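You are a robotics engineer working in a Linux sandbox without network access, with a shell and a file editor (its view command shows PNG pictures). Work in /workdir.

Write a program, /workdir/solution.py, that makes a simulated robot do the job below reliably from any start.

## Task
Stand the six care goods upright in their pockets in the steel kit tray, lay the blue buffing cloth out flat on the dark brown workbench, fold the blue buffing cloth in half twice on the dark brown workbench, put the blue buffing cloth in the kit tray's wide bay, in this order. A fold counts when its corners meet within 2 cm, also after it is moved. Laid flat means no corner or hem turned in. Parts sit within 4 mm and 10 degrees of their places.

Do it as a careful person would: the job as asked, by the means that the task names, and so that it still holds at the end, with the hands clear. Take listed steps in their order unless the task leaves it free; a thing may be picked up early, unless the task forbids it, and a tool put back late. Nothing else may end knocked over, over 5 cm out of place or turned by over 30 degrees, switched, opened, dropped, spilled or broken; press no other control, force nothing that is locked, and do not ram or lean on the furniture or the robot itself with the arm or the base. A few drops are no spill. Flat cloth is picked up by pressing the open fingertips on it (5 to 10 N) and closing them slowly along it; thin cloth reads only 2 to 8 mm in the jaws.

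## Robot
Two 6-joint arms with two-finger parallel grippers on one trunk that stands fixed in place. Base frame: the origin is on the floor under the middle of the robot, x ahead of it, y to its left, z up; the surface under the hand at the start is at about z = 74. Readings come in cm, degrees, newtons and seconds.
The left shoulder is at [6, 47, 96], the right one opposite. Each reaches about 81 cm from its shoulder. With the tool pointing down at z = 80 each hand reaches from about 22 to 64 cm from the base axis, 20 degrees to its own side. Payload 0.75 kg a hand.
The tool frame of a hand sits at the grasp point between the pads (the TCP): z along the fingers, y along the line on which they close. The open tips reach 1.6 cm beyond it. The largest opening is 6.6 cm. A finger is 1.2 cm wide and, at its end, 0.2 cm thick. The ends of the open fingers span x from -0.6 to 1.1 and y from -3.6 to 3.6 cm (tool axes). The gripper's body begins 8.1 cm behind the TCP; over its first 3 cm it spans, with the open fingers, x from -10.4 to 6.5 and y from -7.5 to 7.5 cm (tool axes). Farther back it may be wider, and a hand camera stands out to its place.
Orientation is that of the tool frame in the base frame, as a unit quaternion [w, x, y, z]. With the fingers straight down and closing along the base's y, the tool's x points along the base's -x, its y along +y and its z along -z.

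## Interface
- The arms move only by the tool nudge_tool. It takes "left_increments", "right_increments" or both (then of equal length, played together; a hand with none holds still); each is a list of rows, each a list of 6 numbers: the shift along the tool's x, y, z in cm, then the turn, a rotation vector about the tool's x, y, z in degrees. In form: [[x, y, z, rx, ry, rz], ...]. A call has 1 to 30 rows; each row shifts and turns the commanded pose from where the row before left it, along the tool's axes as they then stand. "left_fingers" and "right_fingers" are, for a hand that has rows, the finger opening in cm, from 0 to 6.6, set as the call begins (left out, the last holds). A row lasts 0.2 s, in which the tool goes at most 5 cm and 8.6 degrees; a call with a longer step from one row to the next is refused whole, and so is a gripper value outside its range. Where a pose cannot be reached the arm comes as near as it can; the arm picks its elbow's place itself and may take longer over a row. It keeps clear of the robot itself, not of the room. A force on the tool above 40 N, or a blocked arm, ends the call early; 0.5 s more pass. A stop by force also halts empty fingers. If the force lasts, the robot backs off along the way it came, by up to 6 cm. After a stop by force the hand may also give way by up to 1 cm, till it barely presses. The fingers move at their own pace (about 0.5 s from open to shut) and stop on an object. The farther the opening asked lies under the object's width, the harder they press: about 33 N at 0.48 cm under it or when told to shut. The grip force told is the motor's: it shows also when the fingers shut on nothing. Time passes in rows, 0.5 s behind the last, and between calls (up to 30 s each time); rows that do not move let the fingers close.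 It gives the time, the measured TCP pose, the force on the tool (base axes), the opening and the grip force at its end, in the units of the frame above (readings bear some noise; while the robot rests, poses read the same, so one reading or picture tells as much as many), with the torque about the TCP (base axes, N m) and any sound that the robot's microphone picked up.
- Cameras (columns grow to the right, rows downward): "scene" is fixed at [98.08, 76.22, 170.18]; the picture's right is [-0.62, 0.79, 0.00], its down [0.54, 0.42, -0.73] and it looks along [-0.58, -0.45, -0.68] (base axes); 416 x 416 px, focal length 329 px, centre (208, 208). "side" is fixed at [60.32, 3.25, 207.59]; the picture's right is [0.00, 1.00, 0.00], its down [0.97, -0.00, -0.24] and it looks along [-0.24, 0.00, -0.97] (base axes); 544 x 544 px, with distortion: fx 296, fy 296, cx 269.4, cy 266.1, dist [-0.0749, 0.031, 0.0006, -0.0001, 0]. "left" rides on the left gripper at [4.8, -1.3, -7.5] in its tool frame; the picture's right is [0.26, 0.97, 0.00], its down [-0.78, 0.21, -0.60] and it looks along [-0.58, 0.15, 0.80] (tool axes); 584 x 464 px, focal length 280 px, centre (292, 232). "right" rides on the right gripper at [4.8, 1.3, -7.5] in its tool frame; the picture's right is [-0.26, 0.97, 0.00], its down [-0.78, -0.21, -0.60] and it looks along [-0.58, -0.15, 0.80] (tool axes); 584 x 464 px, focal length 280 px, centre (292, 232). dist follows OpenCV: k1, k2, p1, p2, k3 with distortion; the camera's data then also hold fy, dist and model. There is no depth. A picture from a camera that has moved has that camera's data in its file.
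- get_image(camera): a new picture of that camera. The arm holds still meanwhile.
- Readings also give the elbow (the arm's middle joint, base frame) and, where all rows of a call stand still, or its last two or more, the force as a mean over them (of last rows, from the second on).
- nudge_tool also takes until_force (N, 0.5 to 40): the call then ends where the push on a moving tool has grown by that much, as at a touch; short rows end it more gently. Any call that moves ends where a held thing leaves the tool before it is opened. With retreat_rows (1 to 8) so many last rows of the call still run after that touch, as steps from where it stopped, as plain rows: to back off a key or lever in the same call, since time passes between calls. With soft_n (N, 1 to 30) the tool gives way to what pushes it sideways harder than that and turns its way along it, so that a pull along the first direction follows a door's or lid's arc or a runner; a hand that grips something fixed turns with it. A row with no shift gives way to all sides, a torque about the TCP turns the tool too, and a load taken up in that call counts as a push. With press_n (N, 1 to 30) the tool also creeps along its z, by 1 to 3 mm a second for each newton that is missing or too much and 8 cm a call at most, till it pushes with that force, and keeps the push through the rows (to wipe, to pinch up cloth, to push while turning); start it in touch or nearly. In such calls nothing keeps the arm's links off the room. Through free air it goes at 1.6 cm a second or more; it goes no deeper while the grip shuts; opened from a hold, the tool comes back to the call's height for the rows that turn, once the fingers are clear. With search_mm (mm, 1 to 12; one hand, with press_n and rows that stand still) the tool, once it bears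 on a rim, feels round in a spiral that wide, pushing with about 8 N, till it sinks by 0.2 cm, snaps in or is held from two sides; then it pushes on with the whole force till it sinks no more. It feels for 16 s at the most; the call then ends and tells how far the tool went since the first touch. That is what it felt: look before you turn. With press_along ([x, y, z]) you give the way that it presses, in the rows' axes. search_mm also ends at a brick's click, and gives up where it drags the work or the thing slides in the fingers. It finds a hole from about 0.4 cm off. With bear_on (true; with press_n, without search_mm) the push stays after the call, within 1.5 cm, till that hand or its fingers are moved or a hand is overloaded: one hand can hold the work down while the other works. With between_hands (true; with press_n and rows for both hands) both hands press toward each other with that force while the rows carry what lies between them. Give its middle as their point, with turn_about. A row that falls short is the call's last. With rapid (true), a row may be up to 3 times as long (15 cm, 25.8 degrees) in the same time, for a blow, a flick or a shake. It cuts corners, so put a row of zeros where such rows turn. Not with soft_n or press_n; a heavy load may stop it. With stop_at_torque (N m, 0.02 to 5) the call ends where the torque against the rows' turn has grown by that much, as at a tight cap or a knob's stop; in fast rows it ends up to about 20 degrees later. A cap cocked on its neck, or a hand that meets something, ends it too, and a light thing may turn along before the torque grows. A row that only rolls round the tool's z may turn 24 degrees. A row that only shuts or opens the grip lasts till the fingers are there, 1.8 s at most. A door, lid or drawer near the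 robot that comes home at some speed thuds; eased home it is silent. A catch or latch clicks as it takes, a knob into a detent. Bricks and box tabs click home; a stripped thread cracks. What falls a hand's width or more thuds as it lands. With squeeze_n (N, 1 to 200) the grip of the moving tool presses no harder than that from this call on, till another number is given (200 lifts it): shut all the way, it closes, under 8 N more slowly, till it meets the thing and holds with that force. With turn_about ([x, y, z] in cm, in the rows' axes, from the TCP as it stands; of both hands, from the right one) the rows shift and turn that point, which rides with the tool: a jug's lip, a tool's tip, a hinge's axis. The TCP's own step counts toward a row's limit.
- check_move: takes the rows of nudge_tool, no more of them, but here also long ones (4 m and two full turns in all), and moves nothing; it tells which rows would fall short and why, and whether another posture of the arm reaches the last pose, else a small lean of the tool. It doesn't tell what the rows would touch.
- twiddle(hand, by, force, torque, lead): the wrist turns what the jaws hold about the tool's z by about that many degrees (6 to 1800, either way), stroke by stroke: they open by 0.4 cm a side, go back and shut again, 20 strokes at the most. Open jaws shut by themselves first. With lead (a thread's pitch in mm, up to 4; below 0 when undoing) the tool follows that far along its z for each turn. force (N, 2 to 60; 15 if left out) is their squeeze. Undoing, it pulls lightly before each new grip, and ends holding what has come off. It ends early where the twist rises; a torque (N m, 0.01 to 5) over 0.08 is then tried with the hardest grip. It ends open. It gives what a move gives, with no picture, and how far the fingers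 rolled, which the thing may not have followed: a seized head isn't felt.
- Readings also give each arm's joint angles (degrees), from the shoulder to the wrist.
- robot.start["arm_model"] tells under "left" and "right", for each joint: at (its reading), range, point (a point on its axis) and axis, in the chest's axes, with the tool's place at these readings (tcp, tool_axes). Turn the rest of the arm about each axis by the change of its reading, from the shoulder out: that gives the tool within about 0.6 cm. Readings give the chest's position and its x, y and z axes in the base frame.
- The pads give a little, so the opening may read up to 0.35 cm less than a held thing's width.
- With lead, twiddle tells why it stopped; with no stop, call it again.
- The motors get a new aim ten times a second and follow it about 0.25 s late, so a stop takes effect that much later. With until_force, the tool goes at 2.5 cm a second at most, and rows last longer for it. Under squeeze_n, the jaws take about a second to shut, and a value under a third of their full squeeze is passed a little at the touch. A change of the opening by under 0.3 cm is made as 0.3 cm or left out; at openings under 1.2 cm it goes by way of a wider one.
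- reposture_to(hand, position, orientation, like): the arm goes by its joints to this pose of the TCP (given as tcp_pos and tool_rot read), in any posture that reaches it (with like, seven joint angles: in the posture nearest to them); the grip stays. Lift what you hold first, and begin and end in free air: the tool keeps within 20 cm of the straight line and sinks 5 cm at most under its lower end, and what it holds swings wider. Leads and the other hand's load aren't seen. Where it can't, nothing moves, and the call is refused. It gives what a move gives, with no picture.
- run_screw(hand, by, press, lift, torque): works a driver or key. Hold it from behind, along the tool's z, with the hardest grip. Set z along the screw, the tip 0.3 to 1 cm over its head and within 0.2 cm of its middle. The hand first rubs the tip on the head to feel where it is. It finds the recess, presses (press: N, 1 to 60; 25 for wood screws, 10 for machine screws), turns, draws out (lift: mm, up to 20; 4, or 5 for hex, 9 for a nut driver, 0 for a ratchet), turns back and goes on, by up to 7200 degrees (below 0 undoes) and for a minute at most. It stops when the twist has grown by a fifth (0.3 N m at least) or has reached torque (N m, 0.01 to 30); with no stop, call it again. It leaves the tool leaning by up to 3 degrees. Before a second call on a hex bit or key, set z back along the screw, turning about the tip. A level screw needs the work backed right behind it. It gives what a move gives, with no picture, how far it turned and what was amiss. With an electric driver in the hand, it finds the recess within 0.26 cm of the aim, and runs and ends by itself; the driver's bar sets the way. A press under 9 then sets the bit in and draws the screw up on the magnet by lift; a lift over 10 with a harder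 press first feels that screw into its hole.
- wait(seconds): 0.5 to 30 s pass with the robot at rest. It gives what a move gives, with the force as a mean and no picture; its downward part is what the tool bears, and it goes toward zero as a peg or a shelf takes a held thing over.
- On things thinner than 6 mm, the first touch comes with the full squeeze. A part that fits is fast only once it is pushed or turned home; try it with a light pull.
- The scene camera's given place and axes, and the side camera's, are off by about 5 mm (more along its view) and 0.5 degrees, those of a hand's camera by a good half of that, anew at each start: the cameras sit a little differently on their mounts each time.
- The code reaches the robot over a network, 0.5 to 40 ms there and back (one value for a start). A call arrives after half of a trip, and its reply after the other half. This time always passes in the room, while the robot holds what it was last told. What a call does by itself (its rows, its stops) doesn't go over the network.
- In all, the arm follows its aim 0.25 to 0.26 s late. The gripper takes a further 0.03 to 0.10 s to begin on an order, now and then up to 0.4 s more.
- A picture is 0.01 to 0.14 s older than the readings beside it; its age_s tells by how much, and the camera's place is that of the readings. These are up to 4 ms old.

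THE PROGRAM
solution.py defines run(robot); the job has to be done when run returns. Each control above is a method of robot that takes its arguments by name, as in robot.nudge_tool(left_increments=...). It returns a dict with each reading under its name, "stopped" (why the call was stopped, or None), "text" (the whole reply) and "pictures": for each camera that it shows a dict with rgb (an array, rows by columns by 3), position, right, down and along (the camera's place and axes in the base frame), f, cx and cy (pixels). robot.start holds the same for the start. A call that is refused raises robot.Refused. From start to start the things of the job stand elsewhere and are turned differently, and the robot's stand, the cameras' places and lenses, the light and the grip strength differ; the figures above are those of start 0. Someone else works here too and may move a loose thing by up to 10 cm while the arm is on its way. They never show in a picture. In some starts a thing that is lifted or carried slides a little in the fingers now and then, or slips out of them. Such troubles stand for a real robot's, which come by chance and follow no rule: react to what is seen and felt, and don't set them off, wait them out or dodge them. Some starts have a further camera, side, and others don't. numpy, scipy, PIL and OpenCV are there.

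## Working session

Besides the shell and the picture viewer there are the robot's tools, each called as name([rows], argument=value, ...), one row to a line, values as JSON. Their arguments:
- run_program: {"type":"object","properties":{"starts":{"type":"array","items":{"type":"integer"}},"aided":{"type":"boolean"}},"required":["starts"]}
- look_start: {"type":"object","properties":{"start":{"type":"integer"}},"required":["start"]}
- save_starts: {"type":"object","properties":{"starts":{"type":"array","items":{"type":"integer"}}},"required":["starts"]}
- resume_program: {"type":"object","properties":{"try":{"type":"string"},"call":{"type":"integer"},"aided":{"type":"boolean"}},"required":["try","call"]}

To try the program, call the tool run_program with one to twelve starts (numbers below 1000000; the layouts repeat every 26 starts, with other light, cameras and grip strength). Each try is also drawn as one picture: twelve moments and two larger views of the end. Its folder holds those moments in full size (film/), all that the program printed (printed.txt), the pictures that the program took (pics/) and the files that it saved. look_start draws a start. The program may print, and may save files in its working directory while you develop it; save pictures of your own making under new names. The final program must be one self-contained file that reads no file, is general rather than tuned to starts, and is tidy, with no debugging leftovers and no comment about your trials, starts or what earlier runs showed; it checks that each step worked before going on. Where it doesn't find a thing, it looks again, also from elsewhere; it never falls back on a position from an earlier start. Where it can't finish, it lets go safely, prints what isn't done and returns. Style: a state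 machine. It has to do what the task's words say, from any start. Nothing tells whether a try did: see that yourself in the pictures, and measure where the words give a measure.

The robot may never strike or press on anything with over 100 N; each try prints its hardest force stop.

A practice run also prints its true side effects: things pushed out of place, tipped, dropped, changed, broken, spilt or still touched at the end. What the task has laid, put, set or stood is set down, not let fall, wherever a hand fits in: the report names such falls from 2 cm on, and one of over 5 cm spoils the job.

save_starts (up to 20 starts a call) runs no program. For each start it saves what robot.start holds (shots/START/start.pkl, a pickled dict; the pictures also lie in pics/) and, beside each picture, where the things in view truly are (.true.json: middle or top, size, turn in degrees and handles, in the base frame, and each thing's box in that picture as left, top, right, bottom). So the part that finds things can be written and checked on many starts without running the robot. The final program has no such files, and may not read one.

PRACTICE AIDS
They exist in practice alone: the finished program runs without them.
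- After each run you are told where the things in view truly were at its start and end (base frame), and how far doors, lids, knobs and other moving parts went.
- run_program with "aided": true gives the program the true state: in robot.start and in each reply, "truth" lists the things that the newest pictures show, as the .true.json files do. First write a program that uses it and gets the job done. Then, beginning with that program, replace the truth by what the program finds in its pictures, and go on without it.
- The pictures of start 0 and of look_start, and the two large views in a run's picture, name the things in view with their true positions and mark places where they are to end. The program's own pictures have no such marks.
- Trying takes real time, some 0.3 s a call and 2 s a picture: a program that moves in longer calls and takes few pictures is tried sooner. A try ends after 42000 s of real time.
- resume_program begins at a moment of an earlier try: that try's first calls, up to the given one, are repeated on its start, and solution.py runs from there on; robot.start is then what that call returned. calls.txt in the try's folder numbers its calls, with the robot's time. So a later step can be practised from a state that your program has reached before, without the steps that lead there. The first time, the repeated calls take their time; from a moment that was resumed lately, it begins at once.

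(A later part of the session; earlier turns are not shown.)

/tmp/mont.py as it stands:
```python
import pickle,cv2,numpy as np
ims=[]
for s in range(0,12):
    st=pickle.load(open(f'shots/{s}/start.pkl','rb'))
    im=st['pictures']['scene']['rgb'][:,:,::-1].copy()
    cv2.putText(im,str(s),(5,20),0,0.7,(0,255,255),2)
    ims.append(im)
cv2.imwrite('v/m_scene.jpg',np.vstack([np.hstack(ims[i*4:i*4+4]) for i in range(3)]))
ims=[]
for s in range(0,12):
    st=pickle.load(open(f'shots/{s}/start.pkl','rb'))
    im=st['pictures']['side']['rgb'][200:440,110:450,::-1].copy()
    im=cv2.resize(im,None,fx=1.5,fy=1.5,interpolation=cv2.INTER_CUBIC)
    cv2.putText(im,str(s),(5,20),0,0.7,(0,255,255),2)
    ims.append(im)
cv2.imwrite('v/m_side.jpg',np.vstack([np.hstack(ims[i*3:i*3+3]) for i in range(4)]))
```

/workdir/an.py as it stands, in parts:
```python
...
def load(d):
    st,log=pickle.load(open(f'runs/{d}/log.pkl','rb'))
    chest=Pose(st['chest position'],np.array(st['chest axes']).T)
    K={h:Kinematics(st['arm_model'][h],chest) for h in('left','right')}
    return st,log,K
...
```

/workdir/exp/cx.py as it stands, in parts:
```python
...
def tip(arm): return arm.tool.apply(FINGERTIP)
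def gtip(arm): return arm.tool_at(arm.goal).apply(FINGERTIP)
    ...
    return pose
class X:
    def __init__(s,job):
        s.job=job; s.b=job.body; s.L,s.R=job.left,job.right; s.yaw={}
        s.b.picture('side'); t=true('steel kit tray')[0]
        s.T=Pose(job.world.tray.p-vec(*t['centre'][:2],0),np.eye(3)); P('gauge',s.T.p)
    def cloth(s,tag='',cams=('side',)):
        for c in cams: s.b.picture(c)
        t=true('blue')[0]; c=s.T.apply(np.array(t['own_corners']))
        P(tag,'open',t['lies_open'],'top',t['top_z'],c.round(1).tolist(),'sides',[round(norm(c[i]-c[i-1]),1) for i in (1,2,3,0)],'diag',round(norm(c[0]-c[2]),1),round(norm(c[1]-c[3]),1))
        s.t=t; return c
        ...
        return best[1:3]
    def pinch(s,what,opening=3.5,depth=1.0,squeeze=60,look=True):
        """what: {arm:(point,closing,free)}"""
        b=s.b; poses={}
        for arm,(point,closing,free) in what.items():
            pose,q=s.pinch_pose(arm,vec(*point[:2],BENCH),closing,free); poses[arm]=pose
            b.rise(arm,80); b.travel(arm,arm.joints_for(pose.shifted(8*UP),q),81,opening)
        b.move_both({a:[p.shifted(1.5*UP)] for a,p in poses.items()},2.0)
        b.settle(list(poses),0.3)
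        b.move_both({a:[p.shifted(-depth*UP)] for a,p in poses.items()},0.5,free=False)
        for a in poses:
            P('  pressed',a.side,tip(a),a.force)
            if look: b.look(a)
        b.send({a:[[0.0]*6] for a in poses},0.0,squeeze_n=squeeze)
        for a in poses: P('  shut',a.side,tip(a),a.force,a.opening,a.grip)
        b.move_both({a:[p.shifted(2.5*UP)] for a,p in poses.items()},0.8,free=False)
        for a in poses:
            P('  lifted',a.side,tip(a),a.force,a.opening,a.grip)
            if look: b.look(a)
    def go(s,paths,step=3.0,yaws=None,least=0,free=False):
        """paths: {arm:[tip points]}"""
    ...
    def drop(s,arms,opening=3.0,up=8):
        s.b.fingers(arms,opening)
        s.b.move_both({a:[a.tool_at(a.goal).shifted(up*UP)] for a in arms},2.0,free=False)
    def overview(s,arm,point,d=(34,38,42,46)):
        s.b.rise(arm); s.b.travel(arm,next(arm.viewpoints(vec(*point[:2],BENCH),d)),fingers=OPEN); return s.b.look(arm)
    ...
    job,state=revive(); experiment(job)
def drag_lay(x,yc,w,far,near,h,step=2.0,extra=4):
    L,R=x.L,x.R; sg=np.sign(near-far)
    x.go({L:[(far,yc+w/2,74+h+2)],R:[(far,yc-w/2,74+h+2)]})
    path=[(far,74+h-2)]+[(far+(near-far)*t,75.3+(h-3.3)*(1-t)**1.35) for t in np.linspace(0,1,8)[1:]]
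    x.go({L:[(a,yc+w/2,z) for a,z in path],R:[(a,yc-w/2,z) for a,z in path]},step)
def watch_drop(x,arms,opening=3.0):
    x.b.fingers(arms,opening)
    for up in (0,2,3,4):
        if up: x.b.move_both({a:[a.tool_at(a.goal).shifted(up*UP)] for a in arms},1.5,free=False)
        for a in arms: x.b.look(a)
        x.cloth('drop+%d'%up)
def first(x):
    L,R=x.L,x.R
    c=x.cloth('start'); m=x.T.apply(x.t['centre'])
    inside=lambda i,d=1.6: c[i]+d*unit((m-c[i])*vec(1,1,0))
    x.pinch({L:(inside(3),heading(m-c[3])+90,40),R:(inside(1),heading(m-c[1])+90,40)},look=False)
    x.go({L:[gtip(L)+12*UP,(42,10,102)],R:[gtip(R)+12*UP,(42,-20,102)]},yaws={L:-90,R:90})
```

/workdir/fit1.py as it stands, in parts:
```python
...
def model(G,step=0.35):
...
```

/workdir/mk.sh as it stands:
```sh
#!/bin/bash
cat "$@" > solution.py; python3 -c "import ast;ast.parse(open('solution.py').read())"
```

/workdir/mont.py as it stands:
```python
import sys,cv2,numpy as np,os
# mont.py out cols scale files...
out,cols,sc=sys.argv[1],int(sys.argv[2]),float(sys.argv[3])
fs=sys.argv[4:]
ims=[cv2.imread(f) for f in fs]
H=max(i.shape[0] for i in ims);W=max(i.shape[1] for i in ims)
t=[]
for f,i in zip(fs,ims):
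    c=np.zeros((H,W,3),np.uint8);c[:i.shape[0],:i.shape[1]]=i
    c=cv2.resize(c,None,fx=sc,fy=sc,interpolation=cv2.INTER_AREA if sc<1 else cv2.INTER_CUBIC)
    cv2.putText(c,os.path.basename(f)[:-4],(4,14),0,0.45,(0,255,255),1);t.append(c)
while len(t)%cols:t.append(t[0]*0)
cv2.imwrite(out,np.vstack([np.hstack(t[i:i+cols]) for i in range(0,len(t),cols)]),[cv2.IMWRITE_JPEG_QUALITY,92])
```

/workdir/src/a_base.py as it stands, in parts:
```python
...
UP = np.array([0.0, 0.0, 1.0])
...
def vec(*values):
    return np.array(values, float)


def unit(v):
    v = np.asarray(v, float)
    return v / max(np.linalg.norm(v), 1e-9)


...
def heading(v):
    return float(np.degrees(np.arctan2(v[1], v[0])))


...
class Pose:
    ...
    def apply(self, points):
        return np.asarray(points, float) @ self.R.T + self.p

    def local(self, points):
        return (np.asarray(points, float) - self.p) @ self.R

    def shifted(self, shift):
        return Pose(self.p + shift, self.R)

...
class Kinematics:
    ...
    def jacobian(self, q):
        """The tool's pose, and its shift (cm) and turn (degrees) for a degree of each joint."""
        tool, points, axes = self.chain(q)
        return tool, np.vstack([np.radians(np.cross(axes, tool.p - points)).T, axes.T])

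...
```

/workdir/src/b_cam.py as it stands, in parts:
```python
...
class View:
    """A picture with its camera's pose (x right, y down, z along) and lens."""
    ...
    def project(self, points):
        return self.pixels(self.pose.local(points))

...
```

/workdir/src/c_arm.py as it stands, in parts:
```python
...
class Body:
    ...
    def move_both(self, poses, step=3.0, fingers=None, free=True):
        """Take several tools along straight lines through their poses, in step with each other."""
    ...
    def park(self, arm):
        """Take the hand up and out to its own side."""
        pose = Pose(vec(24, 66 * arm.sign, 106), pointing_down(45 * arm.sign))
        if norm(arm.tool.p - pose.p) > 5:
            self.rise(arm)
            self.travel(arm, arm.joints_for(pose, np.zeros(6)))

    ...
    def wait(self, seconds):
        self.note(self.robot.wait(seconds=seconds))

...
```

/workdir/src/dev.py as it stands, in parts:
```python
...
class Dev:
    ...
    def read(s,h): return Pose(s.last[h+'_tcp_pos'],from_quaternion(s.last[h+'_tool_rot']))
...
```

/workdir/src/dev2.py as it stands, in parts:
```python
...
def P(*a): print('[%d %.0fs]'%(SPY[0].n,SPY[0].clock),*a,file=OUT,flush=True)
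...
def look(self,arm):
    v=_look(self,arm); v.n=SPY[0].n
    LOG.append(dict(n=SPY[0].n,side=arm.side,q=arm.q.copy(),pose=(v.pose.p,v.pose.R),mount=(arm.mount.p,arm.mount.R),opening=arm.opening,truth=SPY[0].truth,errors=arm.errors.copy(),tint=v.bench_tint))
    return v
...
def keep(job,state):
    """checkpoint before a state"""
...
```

```bash
cd /workdir; cat runs/016_start1/out.txt | cut -c1-230; ls runs/016_start1/pics | grep -v json | tr '\n' ' '
```

```text
[277 352s] REVIVED /workdir/runs/014_start1/ck_277.pkl 0.10 finish
[278 352s] gauge [-0.36 -0.27  0.  ]
[279 352s] start open 0.17 top 81.9 [[48.0, -13.9, 74.2], [56.9, -13.6, 74.1], [49.9, -12.8, 79.3], [38.5, 1.4, 74.1]] sides [8.9, 8.8, 18.9, 18.0] diag 5.6 23.7
[279 352s]   pinch pose left [39.62  0.26 74.  ] yaw -47 lean 0.0
[280 355s]   pinch pose right [ 55.56 -12.75  74.  ] yaw 339 lean 16.0
[286 366s]   pressed left [40.03 -0.1  74.31] [-2.8  4.1  8.2]
[286 366s]   pressed right [ 56.27 -12.41  74.36] [-3.8 -3.7  8.1]
[287 368s]   shut left [40.25 -0.24 74.44] [-2.9  4.4  9.3] 0.7 32.4
[287 368s]   shut right [ 56.4  -12.18  74.38] [-2.3 -1.3  5.8] 0.14 27.9
[288 369s]   lifted left [39.73  0.4  76.44] [ 2.1 -1.7 -1. ] 0.21 33.0
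[288 369s]   lifted right [ 55.41 -12.86  75.98] [ 0.  -0.3 -1.3] 0.14 28.1
[289 374s]   at ('left', [41.9, 9.9, 101.9], [-0.1, -0.1, -0.1], [0.1, -0.3, -1.9], 0.21, 32.8) ('right', [42.1, -20.1, 101.8], [0.1, -0.1, -0.2], [2.4, 2.3, 0.8], 0.13, 27.5)
[290 375s]   at ('left', [55.6, 13.6, 98.0], [-0.4, -0.4, -0.0], [-1.1, -1.0, -0.4], 0.21, 33.4) ('right', [55.9, -27.4, 98.1], [-0.1, 0.6, 0.1], [-3.2, 0.1, -0.9], 0.13, 28.1)
[291 380s]   at ('left', [31.8, 13.7, 75.4], [-0.2, -0.3, 0.1], [0.8, -3.4, -0.7], 0.21, 32.8) ('right', [32.0, -27.9, 75.4], [-0.0, 0.1, 0.1], [1.7, 2.2, -0.2], 0.13, 27.6)
[292 380s] laid open 0.51 top 77.5 [[49.6, -14.7, 74.1], [32.2, -27.4, 76.6], [50.4, 3.9, 74.1], [37.2, 13.4, 74.2]] sides [21.7, 36.3, 16.3, 30.7] diag 18.6 41.2
[297 382s] drop+0 open 0.53 top 77.1 [[49.2, -14.7, 74.1], [30.5, -25.7, 75.4], [51.2, 5.3, 74.1], [36.8, 14.9, 74.2]] sides [21.7, 37.3, 17.3, 32.1] diag 20.1 41.1
[301 383s] drop+2 open 0.53 top 77.1 [[49.2, -14.7, 74.1], [30.5, -25.7, 75.4], [51.2, 5.3, 74.1], [36.8, 14.9, 74.2]] sides [21.7, 37.3, 17.3, 32.1] diag 20.1 41.1
[305 384s] drop+3 open 0.53 top 77.1 [[49.2, -14.7, 74.1], [30.5, -25.7, 75.4], [51.2, 5.3, 74.1], [36.8, 14.9, 74.2]] sides [21.7, 37.3, 17.3, 32.1] diag 20.1 41.1
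[309 385s] drop+4 open 0.53 top 77.1 [[49.2, -14.7, 74.1], [30.5, -25.7, 75.4], [51.2, 5.3, 74.1], [36.8, 14.9, 74.2]] sides [21.7, 37.3, 17.3, 32.1] diag 20.1 41.1
[315 394s] released open 0.53 top 77.1 [[49.2, -14.7, 74.1], [30.5, -25.7, 75.4], [51.2, 5.3, 74.1], [36.8, 14.9, 74.2]] sides [21.7, 37.3, 17.3, 32.1] diag 20.1 41.1
[315 394s]   pinch pose left [49.5   4.35 74.  ] yaw 20 lean 16.0
[316 400s]   pinch pose right [ 31.03 -23.73  74.  ] yaw 76 lean 0.0
[320 405s]   pressed left [50.    4.   74.34] [-3.5  3.1  8.2]
[321 405s]   pressed right [ 31.55 -23.26  74.08] [-4.8 -4.7 26.4]
[323 406s]   shut left [50.14  4.   74.31] [-4.1  3.5  8.7] 0.18 33.4
[323 406s]   shut right [ 31.61 -22.91  74.09] [-6.1 -3.5 23.7] 0.87 33.2
[324 408s]   lifted left [49.26  4.73 75.79] [-0.6  0.4 -0.9] 0.18 32.1
[325 408s]   lifted right [ 31.26 -23.43  76.58] [-0.2  0.6 -2.2] 0.83 33.4
[327 412s]   at ('left', [42.0, 6.9, 103.9], [-0.0, -0.1, -0.1], [2.1, -1.5, -0.5], 0.17, 32.7) ('right', [41.9, -20.9, 103.9], [-0.1, 0.1, -0.1], [-2.7, -2.8, -2.3], 0.83, 32.4)
[329 412s] up open 0.16 top 105.5 [[38.5, -23.2, 76.3], [41.8, -22.5, 105.5], [42.0, 5.7, 104.5], [44.2, 12.6, 76.4]] sides [29.4, 28.2, 29.0, 36.3] diag 40.5 45.7
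[330 414s]   at ('left', [42.0, 8.5, 103.8], [0.0, -0.0, -0.2], [2.5, -3.0, 0.8], 0.17, 33.2) ('right', [42.0, -22.3, 103.7], [0.0, 0.2, -0.3], [2.8, 2.2, 1.5], 0.83, 32.9)
[331 414s] w31 open 0.12 top 105.3 [[40.2, -25.5, 75.9], [41.9, -23.9, 105.3], [42.1, 7.2, 104.2], [46.1, 11.8, 76.0]] sides [29.5, 31.1, 28.9, 37.8] diag 43.3 46.4
[332 415s]   at ('left', [42.0, 9.3, 103.9], [0.0, -0.2, -0.1], [1.4, -3.1, 0.0], 0.17, 32.9) ('right', [42.0, -23.3, 103.8], [0.0, 0.2, -0.2], [3.0, 3.6, 0.6], 0.83, 32.5)
[333 415s] w33 open 0.06 top 105.3 [[40.1, -25.5, 76.0], [41.9, -25.0, 105.3], [42.1, 8.0, 104.3], [44.3, 12.2, 75.9]] sides [29.4, 33.0, 28.8, 37.9] diag 43.9 47.5
[334 416s]   at ('left', [41.7, 10.0, 103.9], [-0.3, -0.5, -0.1], [-2.3, -0.9, -1.8], 0.17, 32.1) ('right', [41.8, -23.9, 103.8], [-0.2, 0.6, -0.2], [2.7, 3.6, 1.7], 0.83, 33.3)
[335 416s] w35 open 0.06 top 105.3 [[40.5, -25.3, 75.9], [41.7, -25.5, 105.3], [41.7, 8.7, 104.2], [44.7, 11.9, 75.9]] sides [29.4, 34.2, 28.6, 37.4] diag 44.3 47.7
[337 418s]   at ('left', [59.8, 9.4, 102.0], [-0.2, -0.1, -0.0], [-3.5, 1.6, -1.1], 0.17, 33.2) ('right', [60.0, -23.4, 102.2], [-0.0, 0.1, 0.2], [-2.7, -1.7, -1.4], 0.17, 33.4)
[338 423s]   at ('left', [29.9, 9.4, 75.2], [-0.1, -0.1, -0.1], [2.1, -2.0, -1.0], 0.17, 33.3) ('right', [30.0, -23.6, 75.2], [0.0, -0.1, -0.1], [1.5, 1.5, -0.7], 0.15, 32.7)
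[339 423s] laid open 0.88 top 76.4 [[58.4, -25.7, 74.1], [29.8, -25.7, 76.4], [30.1, 7.9, 75.2], [51.8, 12.2, 74.1]] sides [28.7, 33.6, 22.1, 38.5] diag 43.9 43.9
[344 425s] drop+0 open 0.89 top 76.1 [[58.3, -25.8, 74.1], [28.9, -26.5, 74.1], [32.5, 7.7, 76.1], [51.8, 12.2, 74.1]] sides [29.4, 34.4, 19.9, 38.6] diag 42.3 45.0
[348 426s] drop+2 open 0.91 top 76.0 [[58.3, -25.8, 74.1], [28.9, -26.5, 74.1], [28.5, 12.0, 75.5], [51.8, 12.2, 74.1]] sides [29.4, 38.5, 23.3, 38.6] diag 48.2 45.0
[352 427s] drop+3 open 0.91 top 76.0 [[58.3, -25.8, 74.1], [28.9, -26.5, 74.1], [28.5, 12.0, 75.5], [51.8, 12.2, 74.1]] sides [29.4, 38.5, 23.3, 38.6] diag 48.2 45.0
[356 428s] drop+4 open 0.91 top 76.0 [[58.3, -25.8, 74.1], [28.9, -26.5, 74.1], [28.5, 12.0, 75.5], [51.8, 12.2, 74.1]] sides [29.4, 38.5, 23.3, 38.6] diag 48.2 45.0
[363 442s] released open 0.91 top 76.0 [[58.3, -25.8, 74.1], [28.9, -26.5, 74.1], [28.5, 12.0, 75.5], [51.8, 12.2, 74.1]] sides [29.4, 38.5, 23.3, 38.6] diag 48.2 45.0
[363 442s] real 200.08260893821716
314_left.png 315_side.png 316_side.png 330_side.png 333_left.png 334_right.png 335_side.png 337_left.png 338_right.png 339_side.png 341_left.png 342_right.png 343_side.png 345_left.png 346_right.png 347_side.png 353_right.png 354_side.png 360_left.png 361_right.png 364_left.png 365_right.png 367_side.png 368_scene.png 370_side.png 372_side.png 374_side.png 375_scene.png 378_side.png 381_left.png 382_right.png 383_side.png 385_left.png 386_right.png 387_side.png 389_left.png 390_right.png 391_side.png 393_left.png 394_right.png 395_side.png 400_right.png 403_side.png 
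```

```bash
cd /workdir && python3 - <<'E'
import cv2
for f in ['403_side','378_side']:
    im=cv2.imread(f'runs/016_start1/pics/{f}.png'); cv2.imwrite(f'v/{f}.png',cv2.resize(im[210:370,180:380],(584,464),interpolation=cv2.INTER_CUBIC))
E
cd runs/016_start1/pics && python3 ../../../mont.py ../../../v/a.jpg 4 0.62 333_left.png 334_right.png 353_right.png 360_left.png 361_right.png 364_left.png 365_right.png ../../../v/378_side.png 381_left.png 382_right.png 385_left.png 386_right.png 393_left.png 394_right.png 400_right.png ../../../v/403_side.png
```

```text
(no output)
```

View /workdir/v/a.jpg

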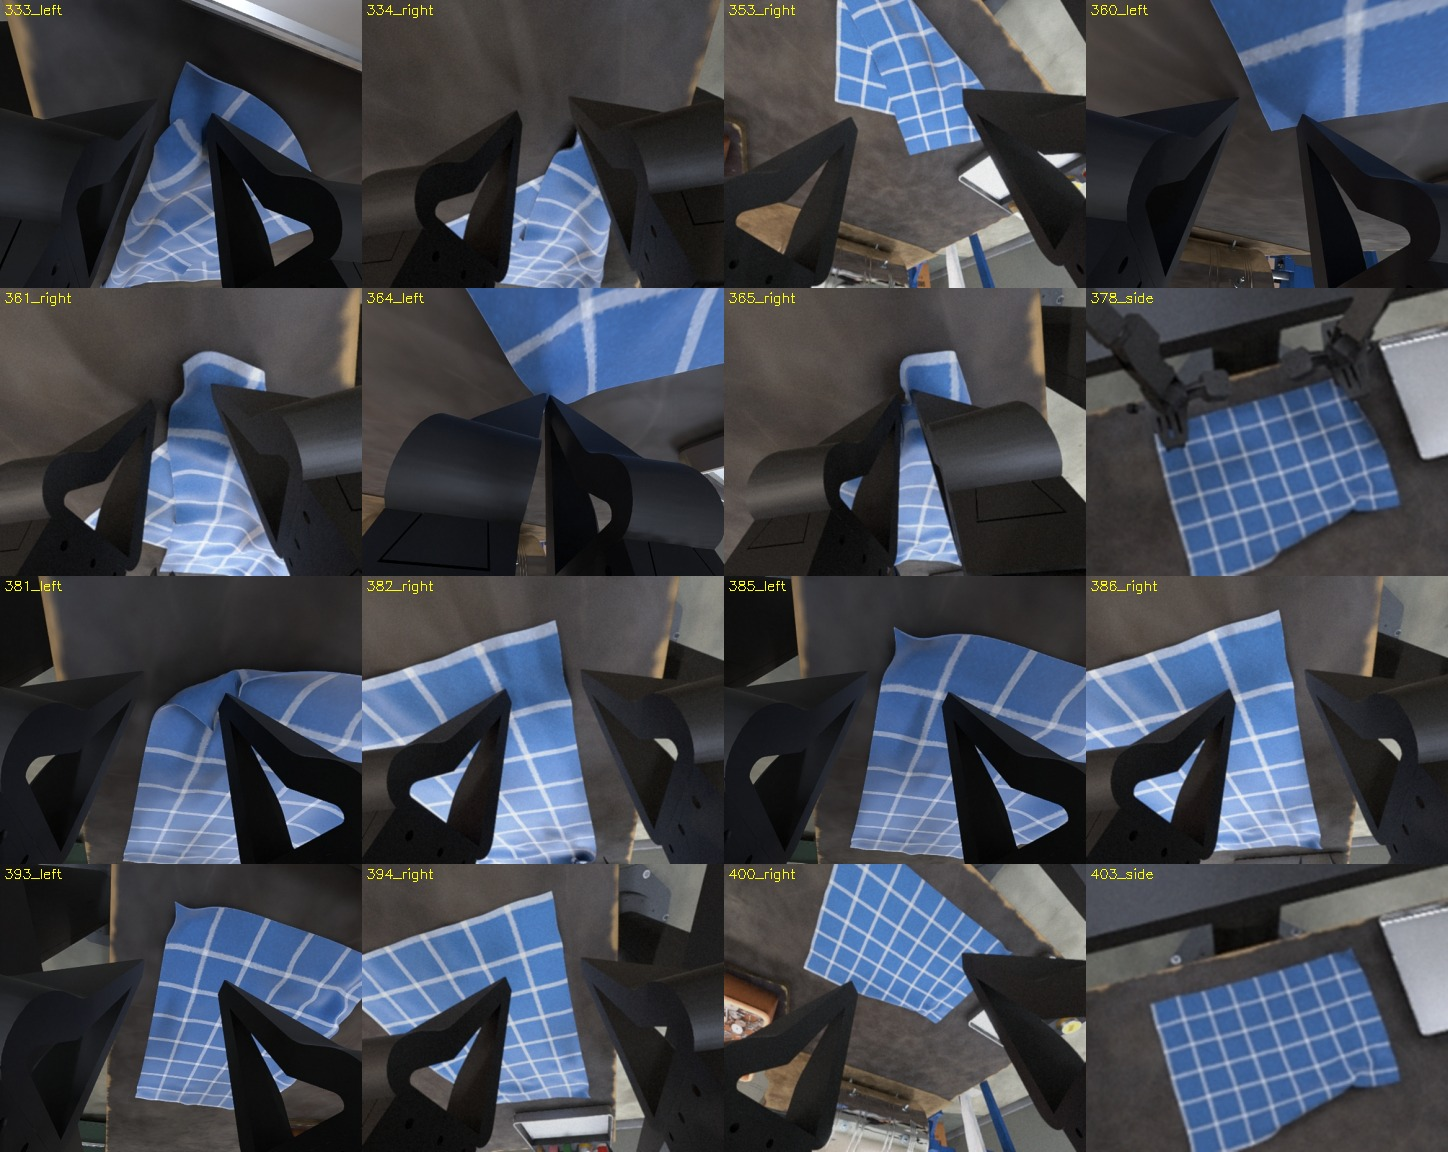

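```bash
cd /workdir
python3 - <<'E'
s=open('exp/cx.py').read()
a=s.index('def drag_lay'); b=s.index('def watch_drop')
s=s[:a]+'''def drag_lay(x,yc,w,far,near,h,step=2.0):
    L,R=x.L,x.R
    x.go({L:[(far,yc+w/2,74+h+3)],R:[(far,yc-w/2,74+h+3)]}); x.b.wait(1.0)
    path=[(far+(near-far)*t,75.2+(h+1.8)*(1-t)) for t in np.linspace(0,1,8)[1:]]
    x.go({L:[(a,yc+w/2,z) for a,z in path],R:[(a,yc-w/2,z) for a,z in path]},step)
def arc(a,b,height,end=75.4,n=9):
    return [vec(*(a[:2]+(b[:2]-a[:2])*t),a[2]+(end-a[2])*t+height*np.sin(np.pi*t)**0.8) for t in np.linspace(0,1,n+1)[1:-1]]+[vec(*b[:2],end)]
'''+s[b:]
open('exp/cx.py','w').write(s)
E
cat > exp/c1.py <<'E'
def experiment(job):
    x=X(job); L,R=x.L,x.R
    first(x)
    drag_lay(x,-7,42,58,32,22); x.cloth('laid')
    x.drop([L,R],4.5)
    c=x.cloth('released'); m=x.T.apply(x.t['centre'])
    inside=lambda i,d=2.0: c[i]+d*unit((m-c[i])*vec(1,1,0))
    x.pinch({L:(inside(2),heading(m-c[2])+90,60),R:(inside(1),heading(m-c[1])+90,40)},look=False)
    x.go({L:[gtip(L)+12*UP,(42,7,106)],R:[gtip(R)+12*UP,(42,-21,106)]},yaws={L:-90,R:90}); x.cloth('up')
    drag_lay(x,-7,33.5,65,29,28); x.cloth('laid')
    x.drop([L,R],4.5)
    x.b.park(L); x.overview(R,(43,-7),(42,46,50)); c=x.cloth('flat'); keep(job,'flat')
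    fold1(x,c)
def fold1(x,c):
    L,R=x.L,x.R
    m=c.mean(0); far=sorted(sorted(c,key=lambda p:-p[0])[:2],key=lambda p:-p[1]); near=sorted(sorted(c,key=lambda p:p[0])[:2],key=lambda p:-p[1])
    u=unit(far[0]-near[0]+far[1]-near[1]); v=unit(far[0]-far[1]); d=1.3
    pin=[far[0]-d*u-d*v,far[1]-d*u+d*v]; tgt=[near[0]+d*u-d*v,near[1]+d*u+d*v]
    x.pinch({L:(pin[0],heading(u+v),30),R:(pin[1],heading(u-v),30)})
    x.go({L:arc(gtip(L),tgt[0],8.5),R:arc(gtip(R),tgt[1],8.5)},2.0); x.cloth('over',('side','scene')); x.b.look(L); x.b.look(R)
    watch_drop(x,[L,R],4.5)
    x.b.park(L); x.overview(R,(35,-7),(42,46,50)); c=x.cloth('fold1',('scene','side')); keep(x.job,'fold1')
    left=c[np.argsort(-c[:,1])[:2]].mean(0); right=c[np.argsort(c[:,1])[:2]].mean(0)
    v=unit((left-right)*vec(1,1,0)); u=np.cross(v,UP)
    x.pinch({R:(right+5.5*u+1.0*v,heading(v),0)},opening=4.5); x.cloth('pinched')
    x.go({R:arc(gtip(R),left+5.5*u-1.0*v,11,75.8)},2.0); x.cloth('over',('side','scene')); x.b.look(R)
    watch_drop(x,[R],4.5)
    x.overview(R,(35,2),(30,34)); x.b.park(R); c=x.cloth('fold2',('scene','side')); keep(x.job,'fold2')
E
./mk.sh src/[a-h]_*.py src/dev2.py exp/cx.py exp/c1.py
```

```text
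(no output)
```

resume_program(try="014_start1", call=277, aided=true)

```text
start 1: the program ran to its end; ended at 440 s after 53 calls; force stops 0; side effects: ck cloth is still touched; picture: runs/017_start1/film.png
truly, at the start (base frame, cm): steel kit tray middle [37.1, 32.0, 75.4], turned -91.0 degrees; polish bottle middle [59.5, 35.2, 78.4], turned -171.0 degrees; wax jar middle [62.9, 8.6, 76.0], turned -174.0 degrees; buffing bar middle [72.6, 32.4, 77.1], turned -46.0 degrees; buffing bar middle [60.2, 19.6, 77.1], turned 83.0 degrees; scouring block middle [75.7, 38.5, 76.3], turned 22.0 degrees; hand brush middle [60.2, 27.6, 76.5], turned -128.0 degrees; blue buffing cloth middle [47.2, -7.3, 76.7], its own corners [[48.4, -13.6, 74.2], [57.3, -13.3, 74.1], [50.3, -12.5, 79.3], [38.9, 1.7, 74.1]], 17% lying open; dark brown workbench top [60.0, -30.5, 74.0], turned -90.0 degrees; kit tray's wide bay top [37.0, 28.5, 74.4], turned -91.0 degrees
truly, at the end (base frame, cm): steel kit tray middle [37.2, 31.9, 75.4], turned -92.0 degrees; polish bottle middle [28.0, 41.8, 78.8], turned -169.0 degrees; wax jar middle [33.4, 41.6, 76.4], turned -125.0 degrees; buffing bar middle [38.8, 43.3, 77.5], turned -92.0 degrees; buffing bar middle [38.7, 39.5, 77.5], turned 89.0 degrees; scouring block middle [42.9, 41.4, 76.7], turned 88.0 degrees; hand brush middle [47.3, 41.2, 76.9], turned -92.0 degrees; blue buffing cloth middle [41.2, -4.6, 74.3], its own corners [[57.0, -22.5, 74.1], [32.9, -24.3, 75.3], [29.6, 10.9, 77.7], [50.9, 14.2, 76.5]], 88% lying open; dark brown workbench top [60.0, -30.5, 74.0], turned -90.0 degrees; kit tray's wide bay top [37.1, 28.4, 74.4], turned -92.0 degrees; washer middle [70.8, -34.7, 76.0], turned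 -90.0 degrees; sleeve nut middle [72.8, -32.5, 76.3], turned 36.0 degrees; sleeve nut middle [74.6, -31.7, 76.4], turned -83.0 degrees; washer middle [73.0, -36.3, 76.8], turned -90.0 degrees; wide washer middle [75.7, -33.0, 76.0], turned 131.0 degrees; sleeve nut middle [76.8, -30.6, 76.3], turned -16.0 degrees
EXC
```

```bash
cd /workdir; tail -n +12 runs/017_start1/out.txt | cut -c1-200; ls runs/017_start1/pics | grep -v json | tr '\n' ' '
```

```text
[290 374s]   at ('left', [41.9, 10.0, 102.1], [-0.1, 0.0, 0.1], [-0.6, -0.5, -1.4], 0.21, 33.1) ('right', [42.0, -20.0, 101.7], [0.0, -0.0, -0.3], [2.6, 2.5, 1.0], 0.15, 33.4)
[291 376s]   at ('left', [57.8, 13.3, 99.2], [-0.2, -0.7, 0.2], [0.2, -0.4, -0.2], 0.21, 33.6) ('right', [57.9, -27.4, 99.3], [-0.1, 0.6, 0.3], [-2.8, 0.0, -0.7], 0.15, 32.7)
[293 382s]   at ('left', [31.8, 13.8, 75.2], [-0.2, -0.2, 0.0], [0.4, -1.8, 0.6], 0.21, 32.5) ('right', [32.0, -27.9, 75.1], [0.0, 0.1, -0.1], [0.2, 1.6, 1.4], 0.15, 32.7)
[294 382s] laid open 0.5 top 77.4 [[49.5, -11.7, 74.1], [32.2, -26.9, 75.8], [49.9, 3.8, 74.1], [35.8, 15.0, 74.1]] sides [23.1, 35.5, 18.0, 30.0] diag 15.5 42.1
[298 385s] released open 0.52 top 77.3 [[50.1, -13.2, 74.1], [27.2, -22.8, 76.2], [51.0, 5.5, 74.1], [36.4, 16.3, 74.1]] sides [24.9, 37.0, 18.2, 32.5] diag 18.7 40.2
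[298 385s]   pinch pose left [49.28  4.57 74.  ] yaw 19 lean 12.0
[299 390s]   pinch pose right [ 28.05 -20.94  74.  ] yaw 66 lean 0.0
[302 394s]   pressed left [49.64  4.21 74.28] [-4.7  4.3  9.1]
[302 394s]   pressed right [ 28.15 -20.92  74.11] [-4.  -7.9 34.1]
[303 396s]   shut left [49.77  4.24 74.28] [-3.8  3.9  8.4] 0.21 33.2
[303 396s]   shut right [ 28.04 -20.26  74.14] [-6.2 -3.3 30.9] 0.27 33.4
[304 398s]   lifted left [48.94  4.85 75.93] [ 0.5 -0.3 -1.8] 0.2 33.3
[304 398s]   lifted right [ 27.68 -21.04  76.38] [-0.1  0.5 -0.6] 0.2 32.8
[305 402s]   at ('left', [41.9, 7.0, 105.9], [-0.1, -0.0, -0.1], [0.0, -0.1, -1.3], 0.2, 33.2) ('right', [41.9, -21.1, 106.1], [-0.1, -0.1, 0.1], [-2.8, 0.2, -1.7], 0.2, 32.9)
[306 402s] up open 0.14 top 107.3 [[41.2, -23.7, 78.8], [42.4, -22.7, 106.0], [41.8, 5.6, 106.7], [43.4, 13.5, 80.7]] sides [27.2, 28.3, 27.2, 37.3] diag 40.5 44.2
[307 405s]   at ('left', [64.1, 8.6, 105.1], [-0.9, -1.1, 0.1], [-2.4, -0.4, -1.2], 0.2, 32.8) ('right', [64.5, -22.5, 105.2], [-0.5, 1.2, 0.2], [-3.8, 1.3, -1.1], 0.2, 33.7)
[309 412s]   at ('left', [28.6, 9.0, 75.3], [-0.4, -0.7, 0.1], [0.8, -5.5, 1.6], 0.2, 33.1) ('right', [28.9, -23.1, 75.3], [-0.1, 0.6, 0.1], [-0.1, 4.6, 1.1], 0.2, 33.5)
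[310 412s] laid open 0.87 top 76.6 [[54.5, -23.6, 74.1], [29.2, -24.6, 75.3], [28.7, 7.3, 75.7], [52.4, 15.1, 74.1]] sides [25.3, 31.9, 25.0, 38.8] diag 40.3 46.0
[319 424s] flat open 0.89 top 77.7 [[54.6, -23.8, 74.1], [30.2, -24.8, 75.3], [28.6, 10.8, 77.7], [52.0, 15.0, 74.1]] sides [24.4, 35.7, 24.0, 38.9] diag 43.4 45.4
[319 424s]   pinch pose left [50.84 13.6  74.  ] yaw -40 lean 0.0
[320 429s]   pinch pose right [ 53.26 -22.61  74.  ] yaw 50 lean 0.0
[324 436s]   pressed left [51.32 13.23 74.15] [-4.6  2.8  9.4]
[325 436s]   pressed right [ 53.51 -22.39  74.19] [-6.  -3.1 15.1]
[327 437s]   shut left [51.36 12.67 74.17] [ 0.5 -0.8  9.2] 0.2 31.8
[327 437s]   shut right [ 53.68 -21.94  74.23] [-1.8 -0.3 13.8] 0.0 23.1
[328 439s] STOPPED nudge_tool stopped in row 5 (right hand): the held thing left the tool; the commanded pose is now the measured one
[330 440s] Traceback (most recent call last):
  File "solution.py", line 2019, in run
    try: main(robot)
         ~~~~^^^^^^^
  File "solution.py", line 2094, in main
    job,state=revive(); experiment(job)
                        ~~~~~~~~~~^^^^^
  File "solution.py", line 2126, in experiment
    fold1(x,c)
    ~~~~~^^^^^
  File "solution.py", line 2132, in fold1
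    x.pinch({L:(pin[0],heading(u+v),30),R:(pin[1],heading(u-v),30)})
    ~~~~~~~^^^^^^^^^^^^^^^^^^^^^^^^^^^^^^^^^^^^^^^^^^^^^^^^^^^^^^^^^
  File "solution.py", line 2074, in pinch
    b.move_both({a:[p.shifted(2.5*UP)] for a,p in poses.items()},0.8,free=False)
    ~~~~~~~~~~~^^^^^^^^^^^^^^^^^^^^^^^^^^^^^^^^^^^^^^^^^^^^^^^^^^^^^^^^^^^^^^^^^
  File "solution.py", line 642, in move_both
    self.follow({arm: path[1:] for arm, path in joints.items()}, fingers, free)
    ~~~~~~~~~~~^^^^^^^^^^^^^^^^^^^^^^^^^^^^^^^^^^^^^^^^^^^^^^^^^^^^^^^^^^^^^^^^
  File "solution.py", line 620, in follow
    self.send({arm: arm.rows_along(path) for arm, path in joints.items()}, fingers)
    ~~~~~~~~~^^^^^^^^^^^^^^^^^^^^^^^^^^^^^^^^^^^^^^^^^^^^^^^^^^^^^^^^^^^^^^^^^^^^^^
  File "solution.py", line 1973, in send
    b={a:a.q.copy() for a in rows}; _send(self,rows,fingers,**o)
                                    ~~~~~^^^^^^^^^^^^^^^^^^^^^^^
  File "solution.py", line 615, in send
    raise Slip(stopped)
<run_path>.Slip: stopped in row 5 (right hand): the held thing left the tool; the commanded pose is now the measured one

[330 440s] real 254.26021885871887
314_left.png 315_side.png 316_side.png 332_side.png 336_side.png 345_side.png 349_side.png 358_right.png 359_side.png 365_left.png 366_right.png 
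```

```bash
cd /workdir && cat > sidecrop.py <<'E'
import cv2,sys,json,numpy as np
# sidecrop.py RUN n... -> v/<n>_side.png, bench region around (42,-7)
from an import *
for n in sys.argv[2:]:
    f=f'runs/{sys.argv[1]}/pics/{n}'; j=json.load(open(f+'.json')); j['rgb']=cv2.imread(f+'.png')[:,:,::-1]; v=View(j)
    c=v.project(vec(42,-4,76)); r=v.focal[0]*40/v.pose.local(vec(42,-4,76))[2]; k=292/r
    cv2.imwrite(f'v/{n}.png',cv2.warpAffine(cv2.imread(f+'.png'),np.array([[k,0,292-k*c[0]],[0,k,232-k*c[1]]]),(584,464),flags=cv2.INTER_CUBIC))
E
python3 sidecrop.py 017_start1 332_side 336_side 349_side; cd runs/017_start1/pics && python3 ../../../mont.py ../../../v/a.jpg 3 0.8 ../../../v/332_side.png ../../../v/336_side.png ../../../v/349_side.png 358_right.png 365_left.png 366_right.png
```

```text
(no output)
```

View /workdir/v/a.jpg

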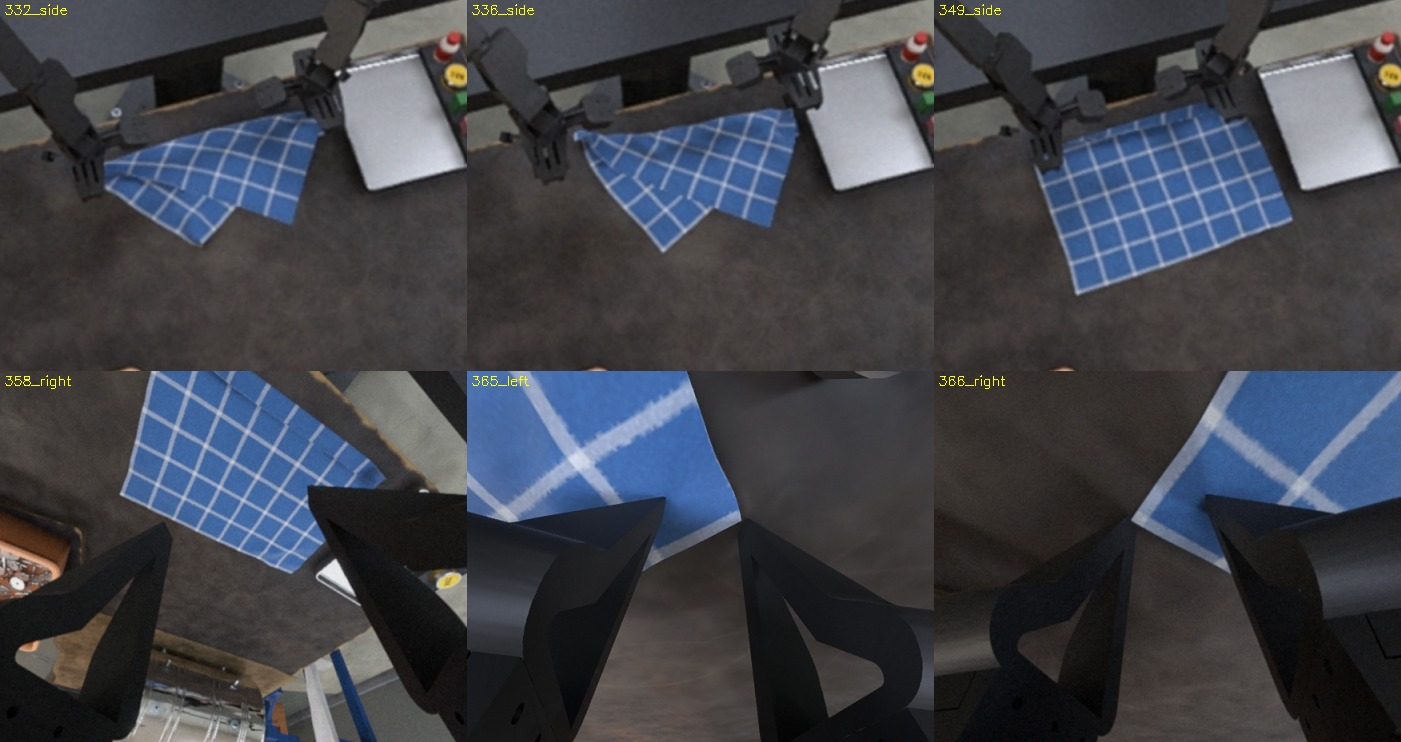

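```bash
cd /workdir && python3 - <<'E'
s=open('exp/cx.py').read()
s=s.replace('''        b.move_both({a:[p.shifted(-depth*UP)] for a,p in poses.items()},0.5,free=False)
''','''        soft={a:softness(a) for a in poses}; depth={a:force*soft[a]-0.2 for a in poses}
        b.move_both({a:[p.shifted(-depth[a]*UP)] for a,p in poses.items()},0.5,free=False)
        for k in range(2):
            if all(abs(a.force[2]-force)<3 for a in poses): break
            P('  adjust',[(a.side,a.force[2],round(soft[a],3),tip(a)[2].round(2)) for a in poses])
            for a in poses: depth[a]+=(force-a.force[2])*soft[a]*0.8*(abs(a.force[2]-force)>2)
            b.move_both({a:[p.shifted(-depth[a]*UP)] for a,p in poses.items()},0.5,free=False)
''').replace('opening=3.5,depth=1.0,squeeze=60','opening=3.5,force=8.0,squeeze=60')
s=s.replace('class X:','''def softness(arm):
    J=arm.model.jacobian(arm.goal)[1][2]
    return float((J**2*vec(0.16,0.16,0.19,0.5,0.5,0.5)).sum()*0.573)
class X:''')
s=s.replace('''    x.go({L:[(a,yc+w/2,z) for a,z in path],R:[(a,yc-w/2,z) for a,z in path]},step)
''','''    e=[0]*(len(path)-2)+[0.4,0.8]
    x.go({L:[(a,yc+w/2-k,z) for (a,z),k in zip(path,e)],R:[(a,yc-w/2+k,z) for (a,z),k in zip(path,e)]},step)
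def sides(c):
    far=sorted(sorted(c,key=lambda p:-p[0])[:2],key=lambda p:-p[1]); near=sorted(sorted(c,key=lambda p:p[0])[:2],key=lambda p:-p[1])
    v=unit((far[0]-far[1])*vec(1,1,0)); return far,near,np.cross(v,UP),v
def stretch(x,yc,w,z=106,xx=45):
    L,R=x.L,x.R
    for k in range(8):
        x.go({L:[(xx,yc+w/2,z)],R:[(xx,yc-w/2,z)]})
        lag=w-(tip(L)[1]-tip(R)[1])
        if lag>0.7: return w-lag
        w+=1.5
    return w
''')
open('exp/cx.py','w').write(s)
E
cat > exp/c1.py <<'E'
def experiment(job):
    x=X(job); L,R=x.L,x.R
    first(x)
    drag_lay(x,-7,41,58,34,22); x.cloth('laid')
    x.drop([L,R],4.5)
    c=x.cloth('released'); m=x.T.apply(x.t['centre'])
    inside=lambda i,d=2.0: c[i]+d*unit((m-c[i])*vec(1,1,0))
    x.pinch({L:(inside(2),heading(m-c[2])+90,60),R:(inside(1,1.2),heading(m-c[1])+90,40)},look=False)
    x.go({L:[gtip(L)+12*UP,(42,7,106)],R:[gtip(R)+12*UP,(42,-21,106)]},yaws={L:-90,R:90}); x.cloth('up')
    w=stretch(x,-7,31)
    drag_lay(x,-7,w,65,29,28); x.cloth('laid')
    x.drop([L,R],4.5); c=x.cloth('round2')
    far,near,u,v=sides(c); d,e=0.8,2.6
    x.pinch({L:(far[0]-d*u-e*v,heading(v),0),R:(far[1]-d*u+e*v,heading(v),0)},opening=4.0)
    x.go({L:[gtip(L)+12*UP,(55,8,106)],R:[gtip(R)+12*UP,(55,-22,106)]},yaws={L:0,R:0}); x.cloth('up')
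    w=stretch(x,-7,30,xx=55); x.b.look(L); x.b.look(R)
    drag_lay(x,-7,w,65,29,28); x.cloth('laid')
    watch_drop(x,[L,R],4.5)
    x.b.park(L); x.overview(R,(43,-7),(42,46,50)); c=x.cloth('flat'); keep(job,'flat')
E
./mk.sh src/[a-h]_*.py src/dev2.py exp/cx.py exp/c1.py
```

```text
(no output)
```

resume_program(try="014_start1", call=277, aided=true)

```text
start 1: the program ran to its end; ended at 438 s after 52 calls; force stops 0; side effects: ck cloth is still touched; picture: runs/018_start1/film.png
truly, at the start (base frame, cm): steel kit tray middle [37.1, 32.0, 75.4], turned -91.0 degrees; polish bottle middle [59.5, 35.2, 78.4], turned -171.0 degrees; wax jar middle [62.9, 8.6, 76.0], turned -174.0 degrees; buffing bar middle [72.6, 32.4, 77.1], turned -46.0 degrees; buffing bar middle [60.2, 19.6, 77.1], turned 83.0 degrees; scouring block middle [75.7, 38.5, 76.3], turned 22.0 degrees; hand brush middle [60.2, 27.6, 76.5], turned -128.0 degrees; blue buffing cloth middle [47.2, -7.3, 76.7], its own corners [[48.4, -13.6, 74.2], [57.3, -13.3, 74.1], [50.3, -12.5, 79.3], [38.9, 1.7, 74.1]], 17% lying open; dark brown workbench top [60.0, -30.5, 74.0], turned -90.0 degrees; kit tray's wide bay top [37.0, 28.5, 74.4], turned -91.0 degrees
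truly, at the end (base frame, cm): steel kit tray middle [37.2, 31.9, 75.4], turned -92.0 degrees; polish bottle middle [28.0, 41.8, 78.8], turned -169.0 degrees; wax jar middle [33.4, 41.6, 76.4], turned -125.0 degrees; buffing bar middle [38.8, 43.3, 77.5], turned -92.0 degrees; buffing bar middle [38.7, 39.5, 77.5], turned 89.0 degrees; scouring block middle [42.9, 41.4, 76.7], turned 88.0 degrees; hand brush middle [47.3, 41.2, 76.9], turned -92.0 degrees; blue buffing cloth middle [42.2, -3.2, 74.2], its own corners [[58.0, -21.2, 74.1], [28.8, -24.2, 74.1], [26.1, 14.8, 74.1], [52.4, 16.1, 74.9]], 98% lying open; dark brown workbench top [60.0, -30.5, 74.0], turned -90.0 degrees; kit tray's wide bay top [37.1, 28.4, 74.4], turned -92.0 degrees; washer middle [70.8, -34.7, 76.0], turned -90.0 degrees; sleeve nut middle [72.8, -32.5, 76.3], turned 36.0 degrees; sleeve nut middle [74.6, -31.7, 76.4], turned -83.0 degrees; sleeve nut middle [76.8, -30.6, 76.3], turned -16.0 degrees; wide washer middle [75.7, -33.0, 76.0], turned 131.0 degrees; washer middle [73.0, -36.3, 76.8], turned -90.0 degrees
EXC
```

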